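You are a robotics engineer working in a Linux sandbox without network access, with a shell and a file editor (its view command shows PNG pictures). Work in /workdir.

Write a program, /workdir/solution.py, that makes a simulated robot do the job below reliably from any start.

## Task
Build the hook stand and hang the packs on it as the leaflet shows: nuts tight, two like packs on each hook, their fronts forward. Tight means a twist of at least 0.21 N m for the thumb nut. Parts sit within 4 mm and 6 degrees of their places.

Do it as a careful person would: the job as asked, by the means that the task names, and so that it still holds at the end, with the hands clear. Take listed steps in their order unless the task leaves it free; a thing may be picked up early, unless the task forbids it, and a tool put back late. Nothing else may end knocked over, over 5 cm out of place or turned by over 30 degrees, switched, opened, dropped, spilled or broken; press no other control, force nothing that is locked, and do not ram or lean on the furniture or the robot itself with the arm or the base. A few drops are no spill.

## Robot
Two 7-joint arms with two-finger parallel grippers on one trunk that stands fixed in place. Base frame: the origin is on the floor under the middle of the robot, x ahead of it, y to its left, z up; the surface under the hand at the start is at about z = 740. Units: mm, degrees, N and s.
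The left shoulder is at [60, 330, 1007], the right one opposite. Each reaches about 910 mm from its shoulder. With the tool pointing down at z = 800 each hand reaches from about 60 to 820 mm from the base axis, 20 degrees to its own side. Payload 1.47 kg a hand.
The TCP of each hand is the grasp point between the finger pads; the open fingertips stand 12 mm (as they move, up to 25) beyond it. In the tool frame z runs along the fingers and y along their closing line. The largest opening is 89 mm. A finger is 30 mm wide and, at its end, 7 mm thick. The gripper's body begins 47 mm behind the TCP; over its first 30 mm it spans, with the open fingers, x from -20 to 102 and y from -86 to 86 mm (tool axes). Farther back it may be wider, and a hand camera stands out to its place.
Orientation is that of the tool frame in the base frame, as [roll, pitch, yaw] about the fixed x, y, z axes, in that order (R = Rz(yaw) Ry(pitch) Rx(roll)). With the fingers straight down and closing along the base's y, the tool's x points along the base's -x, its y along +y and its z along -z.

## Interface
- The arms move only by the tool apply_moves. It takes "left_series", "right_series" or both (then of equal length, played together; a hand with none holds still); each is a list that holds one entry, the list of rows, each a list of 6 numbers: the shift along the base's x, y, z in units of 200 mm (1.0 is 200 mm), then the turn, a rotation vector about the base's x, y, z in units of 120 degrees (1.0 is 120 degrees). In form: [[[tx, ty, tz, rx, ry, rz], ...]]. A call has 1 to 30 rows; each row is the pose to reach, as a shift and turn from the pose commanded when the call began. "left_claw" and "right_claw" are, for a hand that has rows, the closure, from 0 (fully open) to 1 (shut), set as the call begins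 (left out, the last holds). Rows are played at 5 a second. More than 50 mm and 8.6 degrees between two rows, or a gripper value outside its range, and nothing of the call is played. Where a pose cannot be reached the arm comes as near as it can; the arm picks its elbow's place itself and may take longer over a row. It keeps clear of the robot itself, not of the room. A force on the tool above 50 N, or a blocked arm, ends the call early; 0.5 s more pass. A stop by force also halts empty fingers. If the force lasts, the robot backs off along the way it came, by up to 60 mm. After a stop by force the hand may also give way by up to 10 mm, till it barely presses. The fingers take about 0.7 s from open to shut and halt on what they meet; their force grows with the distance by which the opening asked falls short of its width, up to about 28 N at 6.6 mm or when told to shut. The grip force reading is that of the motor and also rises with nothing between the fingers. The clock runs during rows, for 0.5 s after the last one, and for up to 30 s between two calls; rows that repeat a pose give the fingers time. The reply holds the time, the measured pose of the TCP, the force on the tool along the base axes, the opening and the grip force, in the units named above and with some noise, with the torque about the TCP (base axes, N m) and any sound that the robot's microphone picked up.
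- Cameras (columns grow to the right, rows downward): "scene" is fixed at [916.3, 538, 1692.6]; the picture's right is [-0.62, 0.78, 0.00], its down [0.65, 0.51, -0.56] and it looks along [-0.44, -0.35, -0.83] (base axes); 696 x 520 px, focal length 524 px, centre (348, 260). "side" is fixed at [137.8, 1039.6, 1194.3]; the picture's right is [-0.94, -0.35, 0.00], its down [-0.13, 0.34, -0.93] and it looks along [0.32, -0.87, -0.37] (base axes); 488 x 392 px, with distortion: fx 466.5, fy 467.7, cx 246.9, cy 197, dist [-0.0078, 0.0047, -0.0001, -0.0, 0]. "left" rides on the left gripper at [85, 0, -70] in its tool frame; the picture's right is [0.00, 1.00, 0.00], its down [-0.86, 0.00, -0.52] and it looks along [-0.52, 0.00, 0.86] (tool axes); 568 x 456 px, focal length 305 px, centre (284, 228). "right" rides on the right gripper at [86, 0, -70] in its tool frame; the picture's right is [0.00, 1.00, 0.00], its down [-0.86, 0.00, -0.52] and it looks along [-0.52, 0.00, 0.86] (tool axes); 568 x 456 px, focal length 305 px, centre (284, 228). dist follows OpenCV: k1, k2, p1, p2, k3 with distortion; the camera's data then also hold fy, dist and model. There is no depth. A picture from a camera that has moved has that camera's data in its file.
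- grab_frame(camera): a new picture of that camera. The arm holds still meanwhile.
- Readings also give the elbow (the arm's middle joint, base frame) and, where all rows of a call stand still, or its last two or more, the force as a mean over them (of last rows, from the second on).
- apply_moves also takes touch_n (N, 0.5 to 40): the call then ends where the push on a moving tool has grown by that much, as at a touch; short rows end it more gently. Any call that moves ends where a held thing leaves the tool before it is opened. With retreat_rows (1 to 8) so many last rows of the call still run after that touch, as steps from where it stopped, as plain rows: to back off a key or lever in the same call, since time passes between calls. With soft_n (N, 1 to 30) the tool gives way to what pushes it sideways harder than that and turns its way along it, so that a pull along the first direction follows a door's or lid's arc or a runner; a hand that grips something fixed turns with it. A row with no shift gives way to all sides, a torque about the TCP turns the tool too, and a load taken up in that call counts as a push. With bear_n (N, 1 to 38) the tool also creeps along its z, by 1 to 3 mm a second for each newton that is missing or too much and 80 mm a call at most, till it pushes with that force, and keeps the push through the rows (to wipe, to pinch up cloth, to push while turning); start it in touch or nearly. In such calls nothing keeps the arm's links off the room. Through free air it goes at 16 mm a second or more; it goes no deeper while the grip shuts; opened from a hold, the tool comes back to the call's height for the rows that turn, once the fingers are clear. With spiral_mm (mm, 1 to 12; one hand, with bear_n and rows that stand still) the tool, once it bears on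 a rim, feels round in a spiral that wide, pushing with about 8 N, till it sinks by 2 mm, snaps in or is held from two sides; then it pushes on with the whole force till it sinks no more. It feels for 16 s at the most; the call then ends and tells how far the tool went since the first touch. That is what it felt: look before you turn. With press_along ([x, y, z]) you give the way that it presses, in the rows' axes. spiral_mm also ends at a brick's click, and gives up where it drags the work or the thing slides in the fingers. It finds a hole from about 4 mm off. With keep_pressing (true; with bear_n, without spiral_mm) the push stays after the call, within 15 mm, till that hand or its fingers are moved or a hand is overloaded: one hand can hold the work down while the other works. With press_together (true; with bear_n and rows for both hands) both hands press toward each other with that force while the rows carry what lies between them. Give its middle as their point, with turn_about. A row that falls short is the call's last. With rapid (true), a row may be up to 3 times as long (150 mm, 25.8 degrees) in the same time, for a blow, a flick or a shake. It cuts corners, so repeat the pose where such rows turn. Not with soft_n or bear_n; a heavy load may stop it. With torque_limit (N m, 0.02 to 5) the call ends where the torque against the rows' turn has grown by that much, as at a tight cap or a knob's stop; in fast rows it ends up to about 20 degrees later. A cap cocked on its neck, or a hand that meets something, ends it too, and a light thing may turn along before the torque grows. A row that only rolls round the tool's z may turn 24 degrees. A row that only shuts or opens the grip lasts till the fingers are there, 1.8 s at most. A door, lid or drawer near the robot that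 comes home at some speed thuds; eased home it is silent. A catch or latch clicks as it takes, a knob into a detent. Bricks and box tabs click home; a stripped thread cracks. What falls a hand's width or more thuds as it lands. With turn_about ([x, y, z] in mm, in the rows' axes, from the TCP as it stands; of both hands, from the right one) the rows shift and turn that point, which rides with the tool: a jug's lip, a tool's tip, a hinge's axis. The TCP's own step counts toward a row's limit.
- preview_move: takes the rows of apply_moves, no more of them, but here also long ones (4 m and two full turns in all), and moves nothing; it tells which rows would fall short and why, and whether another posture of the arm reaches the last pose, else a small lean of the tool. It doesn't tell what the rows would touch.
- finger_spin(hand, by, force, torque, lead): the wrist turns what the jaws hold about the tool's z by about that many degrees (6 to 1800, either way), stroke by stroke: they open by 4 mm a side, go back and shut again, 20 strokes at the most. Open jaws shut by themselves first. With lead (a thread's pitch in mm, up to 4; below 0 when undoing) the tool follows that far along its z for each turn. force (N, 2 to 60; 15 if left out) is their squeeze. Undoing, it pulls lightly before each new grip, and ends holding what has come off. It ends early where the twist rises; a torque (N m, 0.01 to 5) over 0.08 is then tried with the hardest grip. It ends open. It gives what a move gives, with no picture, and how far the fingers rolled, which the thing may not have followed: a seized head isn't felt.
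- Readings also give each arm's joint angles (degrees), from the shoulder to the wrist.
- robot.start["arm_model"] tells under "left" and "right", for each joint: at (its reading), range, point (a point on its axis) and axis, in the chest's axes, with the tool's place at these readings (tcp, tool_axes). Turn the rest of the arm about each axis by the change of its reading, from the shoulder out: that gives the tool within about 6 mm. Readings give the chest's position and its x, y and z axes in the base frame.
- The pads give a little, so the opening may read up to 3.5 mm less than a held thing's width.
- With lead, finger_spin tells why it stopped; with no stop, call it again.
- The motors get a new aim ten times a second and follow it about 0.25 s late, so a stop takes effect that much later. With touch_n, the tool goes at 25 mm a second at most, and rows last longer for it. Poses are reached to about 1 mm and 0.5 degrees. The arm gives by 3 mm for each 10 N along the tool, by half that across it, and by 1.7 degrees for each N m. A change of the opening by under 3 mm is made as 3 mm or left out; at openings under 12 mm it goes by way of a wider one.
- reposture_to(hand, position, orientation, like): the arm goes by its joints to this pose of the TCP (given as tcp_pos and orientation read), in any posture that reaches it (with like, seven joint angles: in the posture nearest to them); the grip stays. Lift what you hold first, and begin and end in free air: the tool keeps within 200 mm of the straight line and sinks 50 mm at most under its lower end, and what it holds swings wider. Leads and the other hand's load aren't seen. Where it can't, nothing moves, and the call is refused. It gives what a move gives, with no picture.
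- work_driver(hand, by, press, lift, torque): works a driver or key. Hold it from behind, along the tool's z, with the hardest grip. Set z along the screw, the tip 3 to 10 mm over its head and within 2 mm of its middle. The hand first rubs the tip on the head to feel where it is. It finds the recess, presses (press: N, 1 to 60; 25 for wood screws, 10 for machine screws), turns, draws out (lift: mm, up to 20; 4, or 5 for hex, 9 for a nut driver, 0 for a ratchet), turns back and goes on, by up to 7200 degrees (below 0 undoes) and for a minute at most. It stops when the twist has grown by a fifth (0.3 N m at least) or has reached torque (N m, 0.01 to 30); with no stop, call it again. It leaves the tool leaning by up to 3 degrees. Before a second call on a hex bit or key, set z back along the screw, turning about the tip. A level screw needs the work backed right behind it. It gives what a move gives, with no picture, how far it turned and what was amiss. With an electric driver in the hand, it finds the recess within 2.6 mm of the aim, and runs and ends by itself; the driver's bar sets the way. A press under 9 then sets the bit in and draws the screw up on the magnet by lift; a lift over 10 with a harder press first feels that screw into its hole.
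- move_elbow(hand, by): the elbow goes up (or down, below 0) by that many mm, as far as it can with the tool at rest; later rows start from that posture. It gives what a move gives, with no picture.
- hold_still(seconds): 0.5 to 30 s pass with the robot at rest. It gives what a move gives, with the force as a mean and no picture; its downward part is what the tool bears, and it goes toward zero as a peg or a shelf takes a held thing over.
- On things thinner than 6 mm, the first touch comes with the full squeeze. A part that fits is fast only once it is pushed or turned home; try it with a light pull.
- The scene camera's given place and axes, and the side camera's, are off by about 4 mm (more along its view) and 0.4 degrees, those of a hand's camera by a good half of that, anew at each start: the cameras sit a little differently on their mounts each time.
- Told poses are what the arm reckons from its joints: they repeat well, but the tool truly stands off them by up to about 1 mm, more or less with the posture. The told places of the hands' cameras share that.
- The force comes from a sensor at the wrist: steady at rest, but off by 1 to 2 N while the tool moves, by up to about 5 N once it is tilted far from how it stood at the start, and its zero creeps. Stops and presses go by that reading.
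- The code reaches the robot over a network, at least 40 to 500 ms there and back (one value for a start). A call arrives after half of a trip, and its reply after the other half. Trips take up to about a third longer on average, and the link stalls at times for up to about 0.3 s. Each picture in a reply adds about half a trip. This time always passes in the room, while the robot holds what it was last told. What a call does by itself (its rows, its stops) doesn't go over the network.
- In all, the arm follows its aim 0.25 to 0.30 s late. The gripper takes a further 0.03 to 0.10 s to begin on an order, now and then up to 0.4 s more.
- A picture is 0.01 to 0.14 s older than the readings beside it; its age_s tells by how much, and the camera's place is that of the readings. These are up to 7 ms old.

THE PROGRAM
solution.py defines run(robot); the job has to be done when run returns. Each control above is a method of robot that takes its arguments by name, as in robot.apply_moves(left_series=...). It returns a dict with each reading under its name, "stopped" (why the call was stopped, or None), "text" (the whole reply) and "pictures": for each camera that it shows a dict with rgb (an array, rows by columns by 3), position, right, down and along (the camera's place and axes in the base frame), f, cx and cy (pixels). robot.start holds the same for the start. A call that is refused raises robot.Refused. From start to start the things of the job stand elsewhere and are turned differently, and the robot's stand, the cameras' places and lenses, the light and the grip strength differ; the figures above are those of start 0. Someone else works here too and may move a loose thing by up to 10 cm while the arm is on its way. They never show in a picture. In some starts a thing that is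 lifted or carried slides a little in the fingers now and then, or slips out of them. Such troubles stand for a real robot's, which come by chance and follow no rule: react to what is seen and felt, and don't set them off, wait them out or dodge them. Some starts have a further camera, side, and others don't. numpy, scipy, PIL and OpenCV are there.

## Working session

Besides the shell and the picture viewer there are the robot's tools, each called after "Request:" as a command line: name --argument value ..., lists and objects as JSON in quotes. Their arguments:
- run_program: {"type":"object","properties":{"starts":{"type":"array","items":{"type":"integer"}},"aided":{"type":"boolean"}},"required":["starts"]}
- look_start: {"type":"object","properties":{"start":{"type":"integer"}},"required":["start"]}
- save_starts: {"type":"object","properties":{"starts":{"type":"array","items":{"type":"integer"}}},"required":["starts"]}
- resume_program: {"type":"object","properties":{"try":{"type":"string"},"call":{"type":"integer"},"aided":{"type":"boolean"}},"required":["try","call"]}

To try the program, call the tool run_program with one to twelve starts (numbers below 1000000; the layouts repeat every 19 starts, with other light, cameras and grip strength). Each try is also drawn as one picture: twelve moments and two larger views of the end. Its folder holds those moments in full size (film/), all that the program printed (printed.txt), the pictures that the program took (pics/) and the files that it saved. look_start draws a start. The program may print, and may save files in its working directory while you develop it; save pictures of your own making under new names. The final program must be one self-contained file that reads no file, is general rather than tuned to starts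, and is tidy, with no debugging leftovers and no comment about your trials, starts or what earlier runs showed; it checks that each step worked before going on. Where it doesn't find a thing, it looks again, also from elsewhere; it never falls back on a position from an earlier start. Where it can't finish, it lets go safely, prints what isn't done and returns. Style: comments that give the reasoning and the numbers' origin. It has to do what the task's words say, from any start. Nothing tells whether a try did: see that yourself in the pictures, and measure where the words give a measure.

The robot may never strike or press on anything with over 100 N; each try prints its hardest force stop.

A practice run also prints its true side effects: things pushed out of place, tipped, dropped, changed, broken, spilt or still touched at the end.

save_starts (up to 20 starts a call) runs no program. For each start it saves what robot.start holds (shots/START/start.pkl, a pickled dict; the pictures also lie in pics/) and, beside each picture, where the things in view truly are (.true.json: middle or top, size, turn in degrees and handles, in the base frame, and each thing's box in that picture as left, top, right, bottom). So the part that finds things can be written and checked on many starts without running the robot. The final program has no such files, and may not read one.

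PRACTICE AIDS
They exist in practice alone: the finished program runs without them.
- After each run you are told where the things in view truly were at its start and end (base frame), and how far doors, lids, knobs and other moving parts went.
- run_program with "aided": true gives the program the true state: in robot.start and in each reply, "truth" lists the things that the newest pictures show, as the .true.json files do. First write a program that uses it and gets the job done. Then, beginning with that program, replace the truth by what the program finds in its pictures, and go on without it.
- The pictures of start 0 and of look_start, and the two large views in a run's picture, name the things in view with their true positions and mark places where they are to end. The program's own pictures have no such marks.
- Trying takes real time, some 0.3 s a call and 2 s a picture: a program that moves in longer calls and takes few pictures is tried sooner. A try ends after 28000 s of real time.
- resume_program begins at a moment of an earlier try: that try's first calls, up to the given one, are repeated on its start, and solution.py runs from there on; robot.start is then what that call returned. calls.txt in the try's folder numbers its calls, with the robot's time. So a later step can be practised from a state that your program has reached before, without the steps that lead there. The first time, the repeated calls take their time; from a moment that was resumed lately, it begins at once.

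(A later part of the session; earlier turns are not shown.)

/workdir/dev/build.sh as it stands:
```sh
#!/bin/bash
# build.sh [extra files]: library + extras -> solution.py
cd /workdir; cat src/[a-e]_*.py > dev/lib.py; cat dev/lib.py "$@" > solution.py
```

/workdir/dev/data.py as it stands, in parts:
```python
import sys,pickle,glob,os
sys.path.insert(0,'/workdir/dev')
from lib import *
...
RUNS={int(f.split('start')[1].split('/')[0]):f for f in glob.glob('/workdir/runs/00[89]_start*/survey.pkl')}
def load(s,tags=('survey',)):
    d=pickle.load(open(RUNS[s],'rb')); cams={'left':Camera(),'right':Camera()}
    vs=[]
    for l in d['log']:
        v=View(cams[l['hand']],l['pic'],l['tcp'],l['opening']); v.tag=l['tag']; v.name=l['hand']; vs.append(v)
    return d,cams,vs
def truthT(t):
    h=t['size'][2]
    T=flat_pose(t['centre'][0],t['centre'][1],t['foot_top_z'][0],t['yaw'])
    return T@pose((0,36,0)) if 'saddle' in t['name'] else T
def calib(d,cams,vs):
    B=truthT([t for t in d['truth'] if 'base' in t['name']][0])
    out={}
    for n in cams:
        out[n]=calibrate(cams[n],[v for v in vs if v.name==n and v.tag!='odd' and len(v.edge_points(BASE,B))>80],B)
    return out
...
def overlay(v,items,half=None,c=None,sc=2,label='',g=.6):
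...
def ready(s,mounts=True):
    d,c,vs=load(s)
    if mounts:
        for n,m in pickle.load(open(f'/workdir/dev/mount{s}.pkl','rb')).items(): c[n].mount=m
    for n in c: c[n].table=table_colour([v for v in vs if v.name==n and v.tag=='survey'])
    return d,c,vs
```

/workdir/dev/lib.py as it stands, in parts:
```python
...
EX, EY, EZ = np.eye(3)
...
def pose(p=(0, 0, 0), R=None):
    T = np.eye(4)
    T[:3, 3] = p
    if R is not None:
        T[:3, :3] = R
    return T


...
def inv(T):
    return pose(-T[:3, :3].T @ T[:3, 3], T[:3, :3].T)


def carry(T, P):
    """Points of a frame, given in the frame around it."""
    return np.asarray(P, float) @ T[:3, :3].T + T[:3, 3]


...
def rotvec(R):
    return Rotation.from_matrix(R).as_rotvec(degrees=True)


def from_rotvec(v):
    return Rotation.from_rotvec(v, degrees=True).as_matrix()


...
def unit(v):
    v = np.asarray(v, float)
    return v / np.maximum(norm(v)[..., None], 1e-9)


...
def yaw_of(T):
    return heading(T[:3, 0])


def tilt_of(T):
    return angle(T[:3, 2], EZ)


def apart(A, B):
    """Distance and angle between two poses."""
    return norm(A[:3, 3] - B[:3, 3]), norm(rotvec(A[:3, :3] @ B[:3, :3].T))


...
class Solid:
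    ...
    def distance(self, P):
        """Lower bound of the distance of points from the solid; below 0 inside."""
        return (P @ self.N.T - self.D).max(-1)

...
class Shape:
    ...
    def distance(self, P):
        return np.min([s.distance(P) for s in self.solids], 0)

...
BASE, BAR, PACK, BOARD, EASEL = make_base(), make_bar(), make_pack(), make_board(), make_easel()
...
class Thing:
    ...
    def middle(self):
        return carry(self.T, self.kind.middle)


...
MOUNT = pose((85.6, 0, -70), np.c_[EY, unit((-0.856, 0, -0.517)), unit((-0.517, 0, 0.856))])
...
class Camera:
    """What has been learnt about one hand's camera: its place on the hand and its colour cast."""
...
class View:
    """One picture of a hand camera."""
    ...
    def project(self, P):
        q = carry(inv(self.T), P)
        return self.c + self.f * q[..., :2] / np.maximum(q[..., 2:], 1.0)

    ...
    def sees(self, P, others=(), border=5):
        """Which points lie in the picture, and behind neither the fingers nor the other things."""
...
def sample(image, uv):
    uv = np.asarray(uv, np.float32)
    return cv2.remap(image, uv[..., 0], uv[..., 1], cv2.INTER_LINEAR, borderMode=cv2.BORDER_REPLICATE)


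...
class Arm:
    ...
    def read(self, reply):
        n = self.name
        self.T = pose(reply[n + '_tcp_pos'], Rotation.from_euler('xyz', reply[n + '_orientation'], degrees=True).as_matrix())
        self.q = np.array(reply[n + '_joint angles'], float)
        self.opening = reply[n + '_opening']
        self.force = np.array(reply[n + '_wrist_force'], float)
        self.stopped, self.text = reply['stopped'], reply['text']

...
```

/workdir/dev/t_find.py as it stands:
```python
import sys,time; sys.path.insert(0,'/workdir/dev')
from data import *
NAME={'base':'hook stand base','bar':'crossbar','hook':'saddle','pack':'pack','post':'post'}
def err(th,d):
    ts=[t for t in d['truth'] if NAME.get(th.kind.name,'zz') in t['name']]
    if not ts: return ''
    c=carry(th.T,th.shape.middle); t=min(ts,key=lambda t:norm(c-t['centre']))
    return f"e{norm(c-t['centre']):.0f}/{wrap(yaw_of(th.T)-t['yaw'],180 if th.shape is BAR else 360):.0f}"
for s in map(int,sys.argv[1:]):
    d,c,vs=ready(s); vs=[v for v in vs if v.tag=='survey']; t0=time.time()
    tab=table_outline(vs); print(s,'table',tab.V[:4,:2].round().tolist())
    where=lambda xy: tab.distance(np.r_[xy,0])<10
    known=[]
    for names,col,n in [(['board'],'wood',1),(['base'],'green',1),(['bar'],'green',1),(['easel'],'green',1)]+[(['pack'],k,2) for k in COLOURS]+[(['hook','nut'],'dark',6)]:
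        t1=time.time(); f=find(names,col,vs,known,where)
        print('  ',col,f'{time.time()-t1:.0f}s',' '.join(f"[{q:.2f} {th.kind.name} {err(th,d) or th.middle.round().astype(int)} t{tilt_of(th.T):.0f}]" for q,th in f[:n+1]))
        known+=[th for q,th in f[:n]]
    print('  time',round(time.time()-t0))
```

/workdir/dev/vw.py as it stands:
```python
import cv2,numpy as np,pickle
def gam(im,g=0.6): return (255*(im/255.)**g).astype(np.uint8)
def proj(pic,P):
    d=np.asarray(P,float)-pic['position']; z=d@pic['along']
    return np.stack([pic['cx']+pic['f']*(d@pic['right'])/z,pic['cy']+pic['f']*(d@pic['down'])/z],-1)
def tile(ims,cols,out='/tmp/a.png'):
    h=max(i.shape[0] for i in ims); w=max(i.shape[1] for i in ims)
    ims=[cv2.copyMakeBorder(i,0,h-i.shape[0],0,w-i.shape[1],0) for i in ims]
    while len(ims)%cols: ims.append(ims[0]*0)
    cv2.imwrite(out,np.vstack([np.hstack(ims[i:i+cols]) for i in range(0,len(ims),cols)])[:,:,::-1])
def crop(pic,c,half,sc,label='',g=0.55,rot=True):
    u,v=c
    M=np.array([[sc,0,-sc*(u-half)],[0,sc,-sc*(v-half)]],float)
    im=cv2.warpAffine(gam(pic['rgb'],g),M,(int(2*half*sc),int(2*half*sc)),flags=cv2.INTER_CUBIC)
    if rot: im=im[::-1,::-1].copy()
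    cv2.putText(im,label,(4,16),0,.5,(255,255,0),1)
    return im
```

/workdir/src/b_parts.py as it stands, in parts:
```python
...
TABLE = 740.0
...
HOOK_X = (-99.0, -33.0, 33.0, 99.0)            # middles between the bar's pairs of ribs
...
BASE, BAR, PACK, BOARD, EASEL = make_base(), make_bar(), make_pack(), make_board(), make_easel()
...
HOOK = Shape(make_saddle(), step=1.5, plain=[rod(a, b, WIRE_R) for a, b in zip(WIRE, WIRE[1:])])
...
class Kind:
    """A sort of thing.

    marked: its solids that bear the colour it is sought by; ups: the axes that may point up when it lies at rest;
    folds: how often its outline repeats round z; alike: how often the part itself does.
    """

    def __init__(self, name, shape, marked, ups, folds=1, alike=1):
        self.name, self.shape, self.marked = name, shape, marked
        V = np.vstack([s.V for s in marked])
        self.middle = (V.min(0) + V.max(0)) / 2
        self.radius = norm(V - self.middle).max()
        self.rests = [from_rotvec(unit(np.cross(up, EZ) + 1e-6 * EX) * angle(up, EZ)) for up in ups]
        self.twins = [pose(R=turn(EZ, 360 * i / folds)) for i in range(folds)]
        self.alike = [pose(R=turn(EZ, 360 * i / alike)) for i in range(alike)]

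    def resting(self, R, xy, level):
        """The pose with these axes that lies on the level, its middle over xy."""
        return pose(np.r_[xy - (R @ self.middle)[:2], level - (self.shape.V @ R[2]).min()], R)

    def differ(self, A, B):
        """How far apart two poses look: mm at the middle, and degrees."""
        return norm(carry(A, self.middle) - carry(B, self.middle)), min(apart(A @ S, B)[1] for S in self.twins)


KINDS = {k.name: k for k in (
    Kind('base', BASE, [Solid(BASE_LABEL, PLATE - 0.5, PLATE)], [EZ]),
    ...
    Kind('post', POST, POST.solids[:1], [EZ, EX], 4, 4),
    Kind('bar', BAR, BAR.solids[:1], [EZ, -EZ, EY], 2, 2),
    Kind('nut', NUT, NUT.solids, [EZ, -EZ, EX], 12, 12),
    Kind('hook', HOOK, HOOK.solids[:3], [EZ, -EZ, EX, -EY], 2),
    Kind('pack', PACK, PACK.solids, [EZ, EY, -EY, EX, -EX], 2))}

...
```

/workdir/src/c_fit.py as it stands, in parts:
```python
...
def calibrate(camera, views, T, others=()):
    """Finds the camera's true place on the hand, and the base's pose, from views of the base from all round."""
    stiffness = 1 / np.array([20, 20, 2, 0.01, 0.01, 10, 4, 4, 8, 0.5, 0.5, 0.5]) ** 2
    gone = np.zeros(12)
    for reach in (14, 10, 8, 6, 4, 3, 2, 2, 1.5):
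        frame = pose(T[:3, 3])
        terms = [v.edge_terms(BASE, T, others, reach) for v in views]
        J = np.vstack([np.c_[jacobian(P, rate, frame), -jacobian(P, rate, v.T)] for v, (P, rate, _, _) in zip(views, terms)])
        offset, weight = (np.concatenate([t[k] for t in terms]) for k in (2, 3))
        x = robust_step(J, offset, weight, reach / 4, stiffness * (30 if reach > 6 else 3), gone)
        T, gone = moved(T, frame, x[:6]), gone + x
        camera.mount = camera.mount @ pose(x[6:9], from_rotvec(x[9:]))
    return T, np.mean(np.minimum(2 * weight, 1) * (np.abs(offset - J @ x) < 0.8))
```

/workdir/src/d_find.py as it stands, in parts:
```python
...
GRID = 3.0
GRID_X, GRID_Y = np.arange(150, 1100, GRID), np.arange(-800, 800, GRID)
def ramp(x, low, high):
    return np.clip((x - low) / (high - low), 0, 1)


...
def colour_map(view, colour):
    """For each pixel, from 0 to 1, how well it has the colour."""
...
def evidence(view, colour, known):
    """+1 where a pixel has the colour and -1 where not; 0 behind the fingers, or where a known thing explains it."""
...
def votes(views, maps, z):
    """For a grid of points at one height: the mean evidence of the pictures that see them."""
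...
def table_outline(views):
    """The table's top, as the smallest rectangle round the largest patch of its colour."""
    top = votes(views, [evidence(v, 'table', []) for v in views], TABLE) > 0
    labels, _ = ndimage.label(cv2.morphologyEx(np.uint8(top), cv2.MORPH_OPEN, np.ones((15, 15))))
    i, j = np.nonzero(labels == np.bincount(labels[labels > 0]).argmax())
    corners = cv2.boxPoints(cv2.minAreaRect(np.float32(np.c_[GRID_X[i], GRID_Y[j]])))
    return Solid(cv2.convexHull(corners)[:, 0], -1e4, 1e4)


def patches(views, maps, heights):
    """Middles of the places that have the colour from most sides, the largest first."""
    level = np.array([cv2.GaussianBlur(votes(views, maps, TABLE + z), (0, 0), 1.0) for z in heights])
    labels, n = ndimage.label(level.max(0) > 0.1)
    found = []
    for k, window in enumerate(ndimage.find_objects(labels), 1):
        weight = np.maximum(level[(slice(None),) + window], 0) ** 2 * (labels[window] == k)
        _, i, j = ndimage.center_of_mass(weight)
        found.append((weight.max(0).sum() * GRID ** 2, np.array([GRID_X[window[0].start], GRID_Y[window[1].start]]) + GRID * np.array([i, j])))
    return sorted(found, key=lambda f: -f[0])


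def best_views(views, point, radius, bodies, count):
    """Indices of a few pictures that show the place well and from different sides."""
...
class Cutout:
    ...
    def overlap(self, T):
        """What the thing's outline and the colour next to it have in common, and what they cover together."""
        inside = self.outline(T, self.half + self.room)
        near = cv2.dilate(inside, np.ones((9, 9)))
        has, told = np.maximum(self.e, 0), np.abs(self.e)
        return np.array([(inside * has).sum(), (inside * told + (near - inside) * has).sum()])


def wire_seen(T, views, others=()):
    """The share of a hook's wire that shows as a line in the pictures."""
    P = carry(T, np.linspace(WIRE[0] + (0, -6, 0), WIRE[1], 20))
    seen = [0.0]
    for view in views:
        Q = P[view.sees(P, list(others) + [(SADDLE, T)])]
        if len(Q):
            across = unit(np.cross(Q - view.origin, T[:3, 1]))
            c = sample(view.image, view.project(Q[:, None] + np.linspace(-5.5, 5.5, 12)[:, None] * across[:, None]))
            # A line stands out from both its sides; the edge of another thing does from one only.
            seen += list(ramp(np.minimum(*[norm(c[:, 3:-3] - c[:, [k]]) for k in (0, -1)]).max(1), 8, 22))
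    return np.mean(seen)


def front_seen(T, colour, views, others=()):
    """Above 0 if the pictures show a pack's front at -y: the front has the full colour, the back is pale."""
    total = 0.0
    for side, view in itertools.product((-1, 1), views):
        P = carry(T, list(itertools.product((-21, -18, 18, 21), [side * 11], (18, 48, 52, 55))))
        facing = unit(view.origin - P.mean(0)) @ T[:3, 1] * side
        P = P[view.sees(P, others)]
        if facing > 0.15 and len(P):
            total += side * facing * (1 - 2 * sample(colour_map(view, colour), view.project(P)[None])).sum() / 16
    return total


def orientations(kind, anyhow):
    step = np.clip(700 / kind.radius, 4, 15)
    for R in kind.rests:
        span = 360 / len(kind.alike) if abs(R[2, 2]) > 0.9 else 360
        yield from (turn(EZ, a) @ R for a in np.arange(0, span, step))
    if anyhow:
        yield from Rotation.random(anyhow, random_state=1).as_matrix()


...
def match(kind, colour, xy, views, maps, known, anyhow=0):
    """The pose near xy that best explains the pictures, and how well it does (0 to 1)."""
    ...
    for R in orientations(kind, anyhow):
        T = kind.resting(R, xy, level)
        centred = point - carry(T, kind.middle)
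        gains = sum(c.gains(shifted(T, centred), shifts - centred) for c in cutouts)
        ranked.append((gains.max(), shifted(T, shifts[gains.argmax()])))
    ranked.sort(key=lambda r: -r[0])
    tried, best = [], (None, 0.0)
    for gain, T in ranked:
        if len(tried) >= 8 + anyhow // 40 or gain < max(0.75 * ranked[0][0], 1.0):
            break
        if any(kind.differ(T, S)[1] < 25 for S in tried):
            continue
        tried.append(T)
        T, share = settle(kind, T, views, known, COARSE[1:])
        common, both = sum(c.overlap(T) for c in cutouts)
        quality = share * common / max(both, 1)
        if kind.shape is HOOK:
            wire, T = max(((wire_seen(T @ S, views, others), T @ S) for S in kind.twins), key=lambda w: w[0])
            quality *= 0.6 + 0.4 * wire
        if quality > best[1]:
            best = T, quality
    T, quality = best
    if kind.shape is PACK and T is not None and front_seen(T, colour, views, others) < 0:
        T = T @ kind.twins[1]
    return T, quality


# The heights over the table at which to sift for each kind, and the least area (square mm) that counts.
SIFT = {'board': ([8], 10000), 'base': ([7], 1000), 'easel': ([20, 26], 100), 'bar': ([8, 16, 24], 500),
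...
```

View /tmp/a.png

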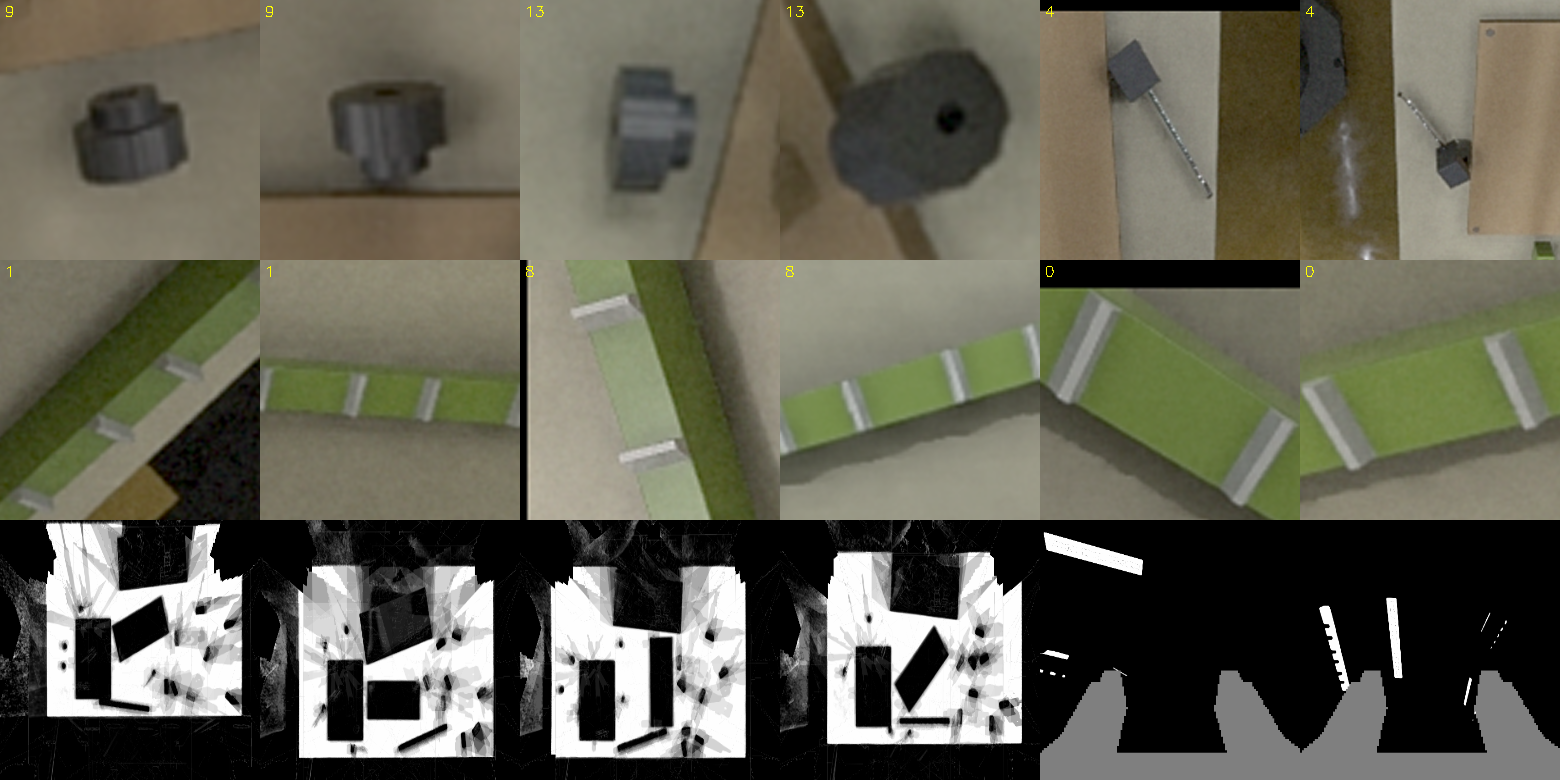

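```bash
cd /workdir && python3 - <<'E'
s=open('src/d_find.py').read()
a=s.index("def front_seen"); b=s.index("def orientations")
s=s[:a]+'''def marks_seen(kind, T, colour, views, others=()):
    """From -1 to 1, how well the spots that tell a thing's sides apart agree with the pictures."""
    total, count = 0.0, 0.1
    for (points, normal, sign), view in itertools.product(kind.spots, views):
        P = carry(T, points)
        facing = unit(view.origin - P.mean(0)) @ T[:3, :3] @ normal
        P = P[view.sees(P, others)]
        if facing > 0.15 and len(P):
            total += sign * facing * (2 * sample(colour_map(view, colour), view.project(P)[None]) - 1).sum()
            count += facing * len(P)
    return total / count


'''+s[b:]
s=s.replace('''        common, both = sum(c.overlap(T) for c in cutouts)
        quality = share * common / max(both, 1)
        if kind.shape is HOOK:
            wire, T = max(((wire_seen(T @ S, views, others), T @ S) for S in kind.twins), key=lambda w: w[0])
            quality *= 0.6 + 0.4 * wire
        if quality > best[1]:
            best = T, quality
    T, quality = best
    if kind.shape is PACK and T is not None and front_seen(T, colour, views, others) < 0:
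        T = T @ kind.twins[1]
    return T, quality
''','''        if kind.shape is HOOK:
            detail, T = max(((wire_seen(T @ S, views, others), T @ S) for S in kind.twins), key=lambda d: d[0])
        elif kind.spots:
            detail, T = max(((marks_seen(kind, T @ S, colour, views, others), T @ S) for S in kind.twins), key=lambda d: d[0])
        else:
            detail = 1.0
        common, both = sum(c.overlap(T) for c in cutouts)
        quality = share * common / max(both, 1) * (0.6 + 0.4 * detail)
        if quality > best[1]:
            best = T, quality
    return best
''')
s=s.replace('''    """The table's top, as the smallest rectangle round the largest patch of its colour."""''','''    """The table's top, as the smallest rectangle round the large patches of its colour."""''')
s=s.replace("i, j = np.nonzero(labels == np.bincount(labels[labels > 0]).argmax())","i, j = np.nonzero((labels > 0) & (np.bincount(labels.ravel())[labels] * GRID ** 2 > 150 ** 2))")
open('src/d_find.py','w').write(s)
s=open('src/b_parts.py').read()
s=s.replace('''    folds: how often its outline repeats round z; alike: how often the part itself does.
''','''    folds: how often its outline repeats round z; alike: how often the part itself does;
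    spots: (points, their face's normal, +1 if they have the colour or -1 if not), which tell its sides apart.
''')
s=s.replace("folds=1, alike=1):\n        self.name, self.shape, self.marked = name, shape, marked","folds=1, alike=1, spots=()):\n        self.name, self.shape, self.marked, self.spots = name, shape, marked, spots")
s=s.replace("KINDS = {k.name",'''# The bar's ribs are white. A pack's front has its full colour round a white disc, and its back is pale.
RIB_SPOTS = [([(x + d, y, z) for x in HOOK_X for d in (-14.5, 14.5)], normal, sign)
             for y, z, normal, sign in ((0, 22, EZ, -1), (0, 0, -EZ, 1), (-8, 8, -EY, 1), (8, 8, EY, 1))]
FACE_SPOTS = [(list(itertools.product((-21, -18, 18, 21), [11 * side], (18, 48, 52, 55))), side * EY, -side) for side in (-1, 1)]
KINDS = {k.name''')
s=s.replace("[EZ, -EZ, EY], 2, 2)","[EZ, -EZ, EY], 2, 2, RIB_SPOTS)").replace("[EZ, EY, -EY, EX, -EX], 2)","[EZ, EY, -EY, EX, -EX], 2, 1, FACE_SPOTS)")
open('src/b_parts.py','w').write(s)
E
dev/build.sh; cat > /tmp/t.py <<'E'
import sys; sys.path.insert(0,'/workdir/dev')
from data import *
ims=[]
for s in (1,2,8,14):
    d,c,vs=ready(s); vs=[v for v in vs if v.tag=='survey']; maps=[evidence(v,'green',[]) for v in vs]
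    print(s,[(int(a),xy.round()) for a,xy in patches(vs,maps,[20,26])[:8]])
    m=votes(vs,maps,TABLE+23)[::-1,::-1][50:220,130:400]; ims.append(cv2.resize(np.uint8((m+1)*127)[...,None].repeat(3,2),None,fx=1.4,fy=1.4))
tile(ims,4)
d,c,vs=ready(4); vs=[v for v in vs if v.tag=='survey']
t=[t for t in d['truth'] if 'saddle' in t['name'] and t['centre'][0]==409][0]; T=truthT(t)
for i in best_views(vs,T[:3,3],20,[],5): print(i,[round(wire_seen(T@S,[vs[i]]),2) for S in KINDS['hook'].twins])
maps=[evidence(v,'dark',[]) for v in vs]
T2,q=match(KINDS['hook'],'dark',T[:2,3],vs,maps,[]); print(q,T2[:3,3],yaw_of(T2),T[:3,3],yaw_of(T))
E
python3 /tmp/t.py
```

```text
1 [(1368, array([514., -30.])), (309, array([ 323., -230.])), (305, array([340.,  43.])), (168, array([ 328., -160.])), (155, array([336., -28.])), (128, array([ 326., -193.])), (123, array([332., -94.])), (109, array([ 331., -127.]))]
2 [(1288, array([478., -67.])), (314, array([388.,   2.])), (277, array([ 396., -271.])), (112, array([390., -69.])), (110, array([ 391., -135.])), (96, array([ 393., -201.])), (65, array([390., -36.])), (54, array([ 391., -102.]))]
8 [(826, array([391.,   0.])), (788, array([246., 135.])), (138, array([276.,  15.])), (85, array([293., -53.])), (71, array([979.,  72.])), (67, array([ 670., -157.])), (38, array([284., -17.]))]
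14 [(1051, array([394.,   2.])), (448, array([280., -96.])), (211, array([ 306., -190.])), (128, array([ 343., -333.])), (105, array([ 327., -265.])), (67, array([ 318., -233.])), (52, array([ 334., -297.])), (43, array([ 649., -148.]))]
13 [np.float64(0.87), np.float64(0.6)]
17 [np.float64(0.63), np.float64(0.23)]
16 [np.float64(0.73), np.float64(0.0)]
10 [np.float64(0.84), np.float64(0.34)]
9 [np.float64(0.52), np.float64(0.15)]
0.6218920709658401 [428.0041625  259.12984945 739.9999759 ] -146.7499552060404 [428.60700526 258.80785955 740.        ] -147.0
```

View /tmp/a.png

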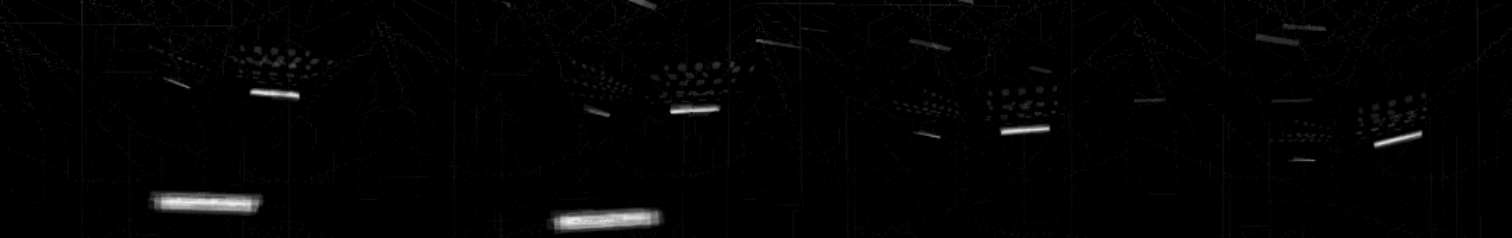

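```bash
cd /workdir && python3 - <<'E'
s=open('src/d_find.py').read()
s=s.replace('''    level = np.array([cv2.GaussianBlur(votes(views, maps, TABLE + z), (0, 0), 1.0) for z in heights])
    labels, n = ndimage.label(level.max(0) > 0.1)
''','''    level = np.max([votes(views, maps, TABLE + z) for z in heights], 0)
    # Widening the patches bridges the bar's ribs.
    labels, _ = ndimage.label(ndimage.binary_dilation(level > 0.25))
''')
s=s.replace('''        weight = np.maximum(level[(slice(None),) + window], 0) ** 2 * (labels[window] == k)
        _, i, j = ndimage.center_of_mass(weight)
        found.append((weight.max(0).sum() * GRID ** 2, np.array([GRID_X[window[0].start], GRID_Y[window[1].start]]) + GRID * np.array([i, j])))
''','''        weight = np.maximum(level[window], 0) ** 2 * (labels[window] == k)
        corner = np.array([GRID_X[window[0].start], GRID_Y[window[1].start]])
        found.append((weight.sum() * GRID ** 2, corner + GRID * np.array(ndimage.center_of_mass(weight))))
''')
s=s.replace("    seen = [0.0]\n","    seen = [0.0] * 6\n")
s=s.replace('''        if kind.shape is HOOK:
            detail, T = max(((wire_seen(T @ S, views, others), T @ S) for S in kind.twins), key=lambda d: d[0])
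        elif kind.spots:
            detail, T = max(((marks_seen(kind, T @ S, colour, views, others), T @ S) for S in kind.twins), key=lambda d: d[0])
        else:
            detail = 1.0
''','''        turns = [T @ S for S in kind.twins[:len(kind.twins) // len(kind.alike)]]
        detail, T = max(((likely(kind, S, colour, views, others), S) for S in turns), key=lambda d: d[0])
''')
s=s.replace("* (0.6 + 0.4 * detail)","* detail")
s=s.replace('''def orientations''','''def likely(kind, T, colour, views, others):
    """From 0 to 1: do the details fit this pose, and is there room for the thing?"""
    V = carry(T, kind.shape.V)
    depth = max([TABLE - V[:, 2].min()] + [-shape.distance(carry(inv(S), V)).min() for shape, S in others if shape is not EASEL])
    detail = wire_seen(T, views, others) if kind.shape is HOOK else marks_seen(kind, T, colour, views, others) if kind.spots else 1
    return (0.6 + 0.4 * detail) * (1 - 0.5 * ramp(depth, 3, 8))


def orientations''')
open('src/d_find.py','w').write(s)
s=open('dev/t_find.py').read()
s=s.replace("""print('  ',col,f'{time.time()-t1:.0f}s',' '.join(f"[{q:.2f} {th.kind.name} {err(th,d) or th.middle.round().astype(int)} t{tilt_of(th.T):.0f}]" for q,th in f[:n+1]))""","""print(names[0][:4],' '.join(f"{'|' if i==n else ''}{q:.2f}"+(f" {th.kind.name[0]}" if col=='dark' else '')+(' '+err(th,d) if i<n and err(th,d)[:3] not in ('','e0/','e1/','e2/') else '')+(f" t{tilt_of(th.T):.0f}" if tilt_of(th.T)>1 and i<n else '') for i,(q,th) in enumerate(f[:n+1])),end='; ')""")
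s=s.replace("print(s,'table',tab.V[:4,:2].round().tolist())","print(s,np.ptp(tab.V[:4,:2],axis=0).round(),end=' ')")
open('dev/t_find.py','w').write(s)
E
dev/build.sh; export OMP_NUM_THREADS=1; (python3 dev/t_find.py 0 1 2 3 4 6 8 > /tmp/o1 &  python3 dev/t_find.py 9 12 13 14 16 17 18 > /tmp/o2; wait); cat /tmp/o1 /tmp/o2
```

```text
0 [ 707. 1203.] boar 0.71; base 0.42 |0.11; bar 0.52; ease 0.54; pack 0.72 0.57; pack 0.66 0.63 |0.12; pack 0.72 0.37; pack 0.65 0.61; hook 0.78 n 0.68 n 0.62 h t90 0.62 h 0.57 h 0.48 h |0.13 n;   time 31
1 [ 702. 1206.] boar 0.65; base 0.38 |0.11; bar 0.44; ease 0.33; pack 0.69 0.64; pack 0.66 0.56 |0.05; pack 0.65 0.62; pack 0.60 0.57; hook 0.66 n 0.64 n 0.56 h 0.50 h 0.46 h 0.42 h |0.12 n;   time 28
2 [ 696. 1218.] boar 0.67; base 0.33; bar 0.48 e4/-0; ease 0.07; pack 0.57 e3/-1; pack 0.64 e3/-0 0.09 e863/165 t90; pack ; pack 0.71 e3/-1 0.13 e40/-143 t90; hook 0.66 n 0.61 n 0.52 h 0.47 h 0.43 h 0.38 h |0.13 n;   time 23
3 [ 702. 1204.] boar 0.68; base 0.28 |0.10; bar 0.53; ease 0.55; pack 0.75 0.74; pack 0.74 0.63 |0.14; pack 0.65 0.64; pack 0.80 0.72; hook 0.75 n 0.68 n 0.61 h 0.58 h 0.55 h 0.45 h;   time 29
4 [ 699. 1203.] boar 0.74; base 0.58 |0.43; bar 0.53; ease 0.62; pack 0.61 0.51; pack 0.71 0.69; pack 0.66 0.63; pack 0.73 0.73; hook 0.70 h 0.66 n 0.64 n 0.62 h 0.56 h 0.52 h;   time 26
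6 [ 699. 1197.] boar 0.65; base 0.36 |0.35; bar 0.50; ease 0.52; pack 0.67 0.62; pack 0.72 0.64 |0.12; pack 0.74 0.46; pack 0.73 0.68; hook 0.73 n 0.66 n 0.61 h t2 0.54 h 0.51 h e3/-3 0.50 h |0.23 n;   time 31
8 [ 696. 1200.] boar 0.72; base 0.32; bar 0.43; ease 0.50; pack 0.82 0.75; pack 0.74 0.69 |0.17; pack 0.74 0.64; pack 0.76 0.69; hook 0.76 n 0.63 h 0.63 h 0.61 h t9 0.57 n 0.40 h |0.29 n;   time 33
9 [ 699. 1203.] boar 0.66; base 0.45 |0.06; bar 0.49; ease 0.59; pack 0.63 0.60; pack 0.63 0.56 |0.10; pack 0.68 0.65; pack 0.64 0.63; hook 0.65 h 0.64 h 0.63 n 0.61 n t90 0.57 h e3/-0 0.45 h |0.18 n;   time 31
12 [ 705. 1206.] boar 0.70; base 0.47 |0.05; bar 0.47; ease 0.65; pack 0.69 0.38; pack 0.71 0.59 |0.03; pack 0.65 0.52; pack 0.61 0.54; hook 0.69 n 0.66 n 0.62 h 0.59 h 0.58 h 0.55 h;   time 28
13 [ 706. 1205.] boar 0.75; base 0.56; bar 0.50; ease 0.58; pack 0.69 0.68; pack 0.71 0.65 |0.14; pack 0.68 0.49; pack 0.77 0.70; hook 0.68 n t90 0.65 h 0.65 n t3 0.59 h 0.47 h 0.45 h t90 |0.12 n;   time 28
14 [ 702. 1200.] boar 0.75; base 0.43; bar 0.48; ease 0.54; pack 0.61 0.58; pack 0.70 0.66 |0.11; pack 0.69 0.55; pack 0.72 0.64; hook 0.76 n 0.74 n 0.61 h t90 0.57 h 0.54 h 0.49 h |0.05 n;   time 28
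16 [ 699. 1200.] boar 0.65; base 0.38 |0.07; bar 0.37; ease 0.47; pack 0.66 0.62; pack 0.58 0.56 |0.16; pack 0.71 0.63; pack 0.70 0.62; hook 0.77 n 0.61 h 0.59 n 0.59 h e3/-0 0.51 h 0.39 h |0.10 n;   time 29
17 [ 699. 1200.] boar 0.62; base 0.35 |0.11; bar 0.37; ease 0.44; pack 0.56 0.52; pack 0.57 0.51 |0.16; pack 0.60 0.53; pack 0.60 0.48; hook 0.70 n t1 0.66 n 0.58 h t1 0.54 h 0.53 h 0.49 h |0.11 n;   time 30
18 [ 699. 1200.] boar 0.74; base 0.33; bar 0.43 t2; ease 0.36; pack 0.54 0.34; pack 0.58 0.48; pack 0.55 0.54; pack 0.62 0.52; hook 0.73 n 0.66 n 0.57 h 0.53 h 0.50 h 0.33 h |0.14 n;   time 31
```

```bash
cd /workdir && cat > /tmp/t.py <<'E'
import sys; sys.path.insert(0,'/workdir/dev')
from data import *
for s in sorted(RUNS):
    d,c,vs=load(s); r=calib(d,c,vs); B=truthT([t for t in d['truth'] if 'base' in t['name']][0])
    print(s,*[f"{n[0]} {r[n][1]:.2f} m{(inv(MOUNT)@c[n].mount)[:3,3].round(1)} a{rotvec((inv(MOUNT)@c[n].mount)[:3,:3]).round(2)} dB{(r[n][0]-B)[:3,3].round(1)}" for n in c])
E
python3 /tmp/t.py
```

```text
0 l 0.85 m[-1.3  2.  -8.9] a[-0.25 -0.02 -0.03] dB[ 0.7 -0.1  0.3] r 0.84 m[-0.1  1.3 -4. ] a[-0.02  0.27 -0.3 ] dB[ 0.7  0.1 -0.3]
1 l 0.82 m[-1.1  0.2 -7.1] a[0.06 0.19 0.1 ] dB[-0.   1.1  0.6] r 0.83 m[-1.9  0.  -2.7] a[-0.05  0.01  0.  ] dB[-0.8  1.3  0.8]
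2 l 0.86 m[-0.  -0.7  1.4] a[-0.18 -0.04  0.06] dB[-0.8  0.4 -0.5] r 0.87 m[ 1.8 -0.1 -0.8] a[-0.07 -0.09  0.14] dB[-0.3 -0.   3.7]
3 l 0.84 m[2.  1.5 2.7] a[-0.05 -0.   -0.02] dB[-0.1 -0.3  0.2] r 0.83 m[ 3.3 -1.3 -0.3] a[-0.21  0.19 -0.02] dB[0.4 0.1 0.8]
4 l 0.88 m[ 1.1  0.6 -0.5] a[-0.09 -0.19  0.32] dB[0.  0.6 0.3] r 0.86 m[ 1.2  0.  -0.2] a[-0.07  0.07  0.17] dB[0.  0.7 0. ]
6 l 0.83 m[-2.2  1.9 -5.5] a[ 0.13 -0.01 -0.12] dB[ 0.1 -0.5 -0.5] r 0.84 m[-1.   0.2  1.1] a[ 0.11 -0.08 -0.04] dB[-0.4 -0.1 -0.4]
8 l 0.83 m[ 0.2  1.8 -0.7] a[-0.1   0.24  0.12] dB[ 0.1 -0.5  0. ] r 0.84 m[ 3.8 -1.4  1.2] a[-0.1   0.03 -0.12] dB[0.4 0.4 0.2]
9 l 0.82 m[ 1.6 -0.   1.3] a[-0.17 -0.09 -0.03] dB[-0.5 -1.  -0.4] r 0.85 m[-1.3  0.9 -1. ] a[-0.08  0.24 -0.14] dB[ 0.1 -0.7 -0.2]
12 l 0.80 m[-1.8 -1.4  3.6] a[ 0.02  0.17 -0.29] dB[1.2 0.8 1.7] r 0.84 m[-0.9  0.3  2.6] a[-0.11 -0.05 -0.03] dB[ 0.6  0.1 -0.1]
13 l 0.83 m[-3.2  1.4 -0.6] a[ 0.22 -0.03  0.05] dB[-0.1 -0.4  0.7] r 0.86 m[-0.4 -1.9 -6.7] a[-0.1  -0.19 -0.01] dB[ 0.3 -0.5 -0.2]
14 l 0.85 m[-1.4 -3.  -4. ] a[-0.02 -0.1  -0.11] dB[-0.1 -0.2  0.2] r 0.84 m[-0.4  2.2  1.1] a[0.09 0.07 0.02] dB[ 0.  -0.4 -0.6]
16 l 0.87 m[-2.3  2.6  0.7] a[-0.09  0.06 -0.11] dB[ 0.7 -0.7 -0.2] r 0.85 m[-0.7  1.7  0.4] a[ 0.01 -0.02  0.03] dB[-0.6  0.5  0.1]
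17 l 0.84 m[ 0.1 -0.2 -0.7] a[0.16 0.23 0.15] dB[-0.2  0.  -0.6] r 0.77 m[-1.3 -1.5 -2.3] a[ 0.2   0.19 -0.21] dB[-1.8 -0.8  1. ]
18 l 0.85 m[1.2 2.6 0.6] a[ 0.12  0.09 -0.19] dB[-0.5 -0.4  1. ] r 0.80 m[-0.9  2.8 -0.4] a[ 0.13  0.07 -0.04] dB[ 0.1 -0.1 -0.2]
```

```bash
cd /workdir && sed -i 's/np.array(\[20, 20, 2, 0.01, 0.01, 10, 4, 4, 8/np.array([20, 20, 0.02, 0.01, 0.01, 10, 4, 4, 8/' src/c_fit.py && dev/build.sh && cat >> /tmp/t.py <<'E'
    pickle.dump({n:c[n].mount for n in c},open(f'/workdir/dev/mount{s}.pkl','wb'))
E
python3 /tmp/t.py | sed -n '3p;9p;13p'; python3 dev/t_find.py 2
python3 - <<'E'
import json,glob
print({t['foot_top_z'][0] for f in glob.glob('/workdir/shots/*/pics/*scene.true.json') for t in json.load(open(f))['things'] if 'base' in t['name'] or 'pack' in t['name']})
import pickle,numpy as np
for s in range(19):
    d=pickle.load(open(f'/workdir/shots/{s}/start.pkl','rb'))
    print(s,np.round(d['left_tcp_pos']),np.round(d['left_orientation']),np.round(d['right_tcp_pos']),np.round(d['right_orientation']),np.round(d['left_joint angles'][6]),np.round(d['right_joint angles'][6]),np.round(d['chest position']),list(d['pictures'])[-1])
E
```

```text
2 l 0.86 m[-0.  -0.4  1. ] a[-0.17 -0.04  0.07] dB[-0.8  0.4 -0. ] r 0.82 m[ 1.8 -1.5  2.3] a[-0.02 -0.08  0.16] dB[-0.3  0.1  0. ]
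12 l 0.78 m[-2.4 -2.   5.2] a[ 0.04  0.25 -0.31] dB[1.5 0.7 0. ] r 0.84 m[-0.9  0.3  2.5] a[-0.11 -0.05 -0.03] dB[ 0.6  0.1 -0. ]
17 l 0.83 m[ 0.2  0.  -1.2] a[0.15 0.22 0.16] dB[-0.3  0.1 -0. ] r 0.77 m[-1.1 -1.8 -1.5] a[ 0.23  0.17 -0.21] dB[-1.7 -0.8  0. ]
2 [ 696. 1206.] boar 0.80; base 0.39; bar 0.52; ease 0.08; pack 0.64; pack 0.67 0.09 e875/-21; pack ; pack 0.79 0.14 e40/53 t90; hook 0.76 n 0.75 n 0.63 h 0.58 h 0.45 h 0.42 h |0.14 n;   time 29
{740.0}
0 [ 402.  352. 1060.] [-180.    0.  180.] [ 460.  -54. 1045.] [180.   0. 180.] 150.0 -145.0 [   0.    0. 1007.] side
1 [444. 130. 986.] [ 180.    0. -180.] [ 403. -226. 1051.] [-180.    0. -180.] -151.0 -139.0 [  -0.    0. 1007.] side
2 [ 488.   98. 1031.] [-180.    0.  180.] [ 379. -265. 1076.] [ 180.    0. -180.] -151.0 -139.0 [   0.   -0. 1007.] side
3 [ 458.   66. 1020.] [-180.    0. -180.] [ 424. -281. 1083.] [ 180.    0. -180.] -146.0 -139.0 [  -0.   -0. 1007.] side
4 [ 369.  133. 1074.] [-180.    0. -180.] [ 340. -617. 1057.] [180.   0. 180.] -138.0 132.0 [  -0.    0. 1007.] side
5 [ 426.  180. 1032.] [ 180.    0. -180.] [ 369. -133. 1082.] [-180.    0. -180.] -154.0 -139.0 [  -0.    0. 1007.] side
6 [459.  57. 999.] [-180.    0. -180.] [ 388. -251. 1067.] [-180.    0. -180.] -145.0 -139.0 [   0.    0. 1007.] side
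7 [ 441.  140. 1036.] [-180.    0. -180.] [ 416. -202. 1043.] [-180.    0. -180.] -151.0 -138.0 [  -0.    0. 1007.] side
8 [ 434.  162. 1045.] [ 180.    0. -180.] [ 466. -243.  979.] [-180.    0. -180.] -153.0 -151.0 [  -0.   -0. 1007.] side
9 [ 452.   99. 1048.] [180.   0. 180.] [ 460. -355. 1073.] [180.   0. 180.] -150.0 161.0 [   0.   -0. 1007.] side
10 [ 385.   70. 1054.] [180.   0. 180.] [ 444. -256. 1017.] [-180.    0.  180.] -141.0 -135.0 [  -0.    0. 1007.] side
11 [ 453.   95. 1014.] [ 180.    0. -180.] [ 489. -309.  994.] [-180.    0. -180.] -149.0 -157.0 [  -0.    0. 1007.] side
12 [ 434.  161. 1006.] [-180.    0.  180.] [ 415. -206. 1057.] [-180.    0.  180.] -153.0 -139.0 [  -0.   -0. 1007.] side
13 [ 410.  214. 1041.] [180.   0. 180.] [ 578. -246.  994.] [180.   0. 180.] -156.0 -144.0 [  -0.   -0. 1007.] side
14 [ 448.  118. 1012.] [180.   0. 180.] [ 413. -208. 1028.] [-180.    0.  180.] -150.0 -138.0 [   0.    0. 1007.] side
15 [588. 217. 978.] [-180.    0. -180.] [ 462. -325.  982.] [-180.    0. -180.] -160.0 -152.0 [  -0.    0. 1007.] side
16 [587. 194. 983.] [-180.    0. -180.] [ 410. -214. 1068.] [ 180.    0. -180.] -157.0 -139.0 [  -0.    0. 1007.] side
17 [ 427.  178. 1073.] [ 180.    0. -180.] [ 423. -186. 1070.] [-180.   -0.  180.] -154.0 -139.0 [   0.    0. 1007.] side
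18 [455.  85. 993.] [-180.    0.  180.] [ 420. -330. 1046.] [-180.    0. -180.] -148.0 153.0 [  -0.    0. 1007.] side
```

```bash
cd /workdir && cat > /tmp/t.py <<'E'
import sys; sys.path.insert(0,'/workdir/dev')
from data import *
d,c,vs=ready(2); vs=[v for v in vs if v.tag=='survey']; maps=[evidence(v,'green',[]) for v in vs]
ps=patches(vs,maps,[20,26]); print([(int(a),xy.round()) for a,xy in ps[:8]])
xy=[p for a,p in ps if p[0]>650][0]
T,q=match(KINDS['easel'],'green',xy,vs,maps,[]); print(T[:3,3],yaw_of(T),q)
I=best_views(vs,np.r_[xy,763],54,[],5); print(I)
tile([overlay(vs[i],[(EASEL,T)],sc=.6) for i in I[:3]]+[cv2.resize(np.uint8((maps[i]+1)*127)[...,None].repeat(3,2),None,fx=.6,fy=.6) for i in I[:3]],3)
E
python3 /tmp/t.py
```

```text
[(1291, array([478., -70.])), (442, array([387.,   1.])), (313, array([ 396., -273.])), (194, array([ 712., -260.])), (189, array([389., -71.])), (177, array([ 391., -137.])), (156, array([ 393., -203.])), (128, array([389., -37.]))]
[ 726.92551712 -369.98223657  740.00007408] 90.81434818849588 0.08482493061137235
[np.int64(4), np.int64(1), np.int64(18), np.int64(7), np.int64(0)]
```

View /tmp/a.png

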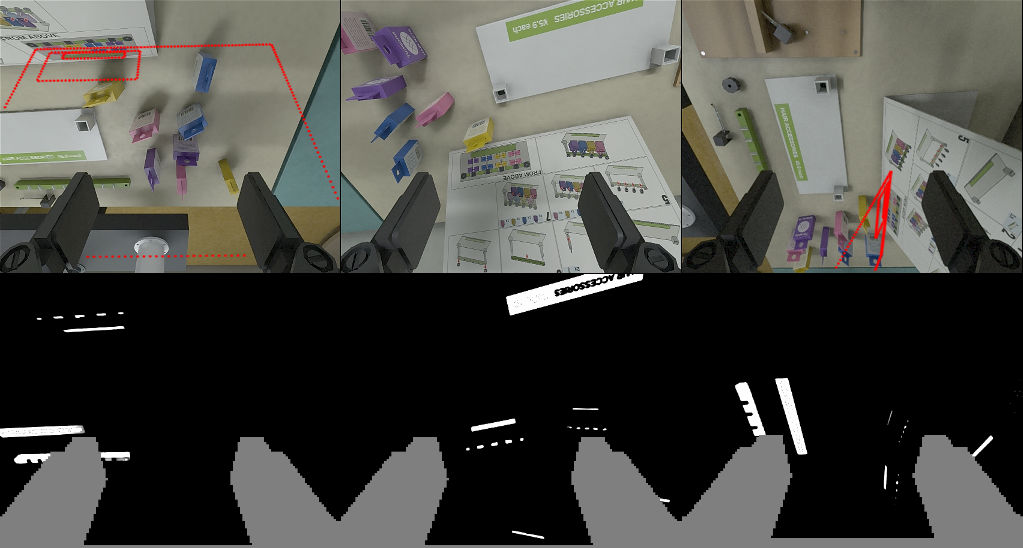

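```bash
cd /workdir && sed -i 's|    step = np.clip(700 / kind.radius, 4, 15)|    step = np.clip(600 / kind.radius, 4, 15) if len(kind.rests) > 1 else 3.0|; s|gain < max(0.75 \* ranked|gain < max(0.65 * ranked|' src/d_find.py && dev/build.sh && (python3 dev/t_find.py 2 1 > /tmp/o1 &  python3 dev/t_find.py 18 14 > /tmp/o2; wait); cat /tmp/o1 /tmp/o2
cat > /tmp/t.py <<'E'
import sys,time; sys.path.insert(0,'/workdir/dev')
from data import *
LOG=pickle.load(open('/workdir/runs/010_start0/log.pkl','rb'))
cams={'left':Camera(),'right':Camera()}
cams['left'].mount=MOUNT@pose([-0.96,1.88,-8.48],from_rotvec([-0.27,-0.06,-0.1])); cams['right'].mount=MOUNT@pose([0.57,1.84,-4.74],from_rotvec([-0.01,0.15,-0.09]))
def mk(l):
    tag,n,rgb,tool,op=l; A=tool[:3,:3]@MOUNT[:3,:3]
    v=View(cams[n],dict(rgb=rgb,f=304.8,cx=284,cy=228,right=A[:,0],down=A[:,1],along=A[:,2]),tool[:3,3],op); v.tag=tag; v.name=n; return v
V=[mk(l) for l in LOG]; print([(i,v.tag) for i,v in enumerate(V)])
pickle.dump(V,open('/workdir/dev/v010.pkl','wb'))
pick=[v for v in V if v.tag in('hookabove','attip','released')]
tile([gam(cv2.resize(v.rgb,None,fx=.8,fy=.8)) for v in pick[:1]+pick[7:12]],3)
E
python3 /tmp/t.py
```

```text
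2 [ 696. 1206.] boar 0.80; base 0.39; bar 0.52; ease 0.07; pack 0.64; pack 0.67 0.09 e874/-22 t1; pack ; pack 0.78 0.13 e42/34 t90; hook 0.76 n 0.75 n 0.63 h 0.58 h 0.45 h 0.42 h |0.14 n;   time 33
1 [ 699. 1200.] boar 0.65; base 0.41 |0.12; bar 0.45; ease 0.56; pack 0.68 0.66; pack 0.65 0.58 |0.06; pack 0.66 0.64; pack 0.60 0.56; hook 0.71 n 0.66 n 0.54 h 0.50 h 0.48 h 0.43 h |0.09 n;   time 38
18 [ 699. 1200.] boar 0.74; base 0.33; bar 0.44 t2; ease 0.56; pack 0.55 0.35; pack 0.60 0.48; pack 0.57 0.54; pack 0.63 0.53; hook 0.74 n 0.72 n 0.55 h 0.55 h 0.52 h 0.33 h |0.17 n;   time 37
14 [ 699. 1203.] boar 0.77; base 0.42; bar 0.48; ease 0.58; pack 0.63 0.61; pack 0.70 0.67 |0.14; pack 0.73 0.56; pack 0.74 0.67; hook 0.76 n 0.74 n 0.61 h t90 0.57 h 0.53 h 0.48 h |0.05 n;   time 36
[(0, 'baron'), (1, 'baron'), (2, 'hook'), (3, 'hook'), (4, 'hookheld'), (5, 'hookabove'), (6, 'hookon'), (7, 'hookon'), (8, 'hook'), (9, 'hook'), (10, 'hookheld'), (11, 'hookabove'), (12, 'hookon'), (13, 'hookon'), (14, 'hook'), (15, 'hook'), (16, 'hookheld'), (17, 'hookabove'), (18, 'hookon'), (19, 'hookon'), (20, 'baron'), (21, 'baron'), (22, 'hookon'), (23, 'hookon'), (24, 'pack'), (25, 'pack'), (26, 'packheld'), (27, 'attip'), (28, 'threaded'), (29, 'lowered'), (30, 'released'), (31, 'hung'), (32, 'hung'), (33, 'hookon'), (34, 'hookon'), (35, 'pack'), (36, 'pack'), (37, 'packheld'), (38, 'attip'), (39, 'threaded'), (40, 'lowered'), (41, 'released'), (42, 'hung'), (43, 'hung'), (44, 'hookon'), (45, 'hookon'), (46, 'pack'), (47, 'pack'), (48, 'packheld'), (49, 'attip'), (50, 'threaded'), (51, 'lowered'), (52, 'released'), (53, 'hung'), (54, 'hung'), (55, 'hookon'), (56, 'hookon'), (57, 'pack'), (58, 'pack'), (59, 'packheld'), (60, 'attip'), (61, 'threaded'), (62, 'lowered'), (63, 'released'),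 (64, 'hung'), (65, 'hung'), (66, 'hookon'), (67, 'hookon'), (68, 'pack'), (69, 'pack'), (70, 'packheld'), (71, 'attip'), (72, 'threaded'), (73, 'lowered'), (74, 'released'), (75, 'hung'), (76, 'hung')]
```

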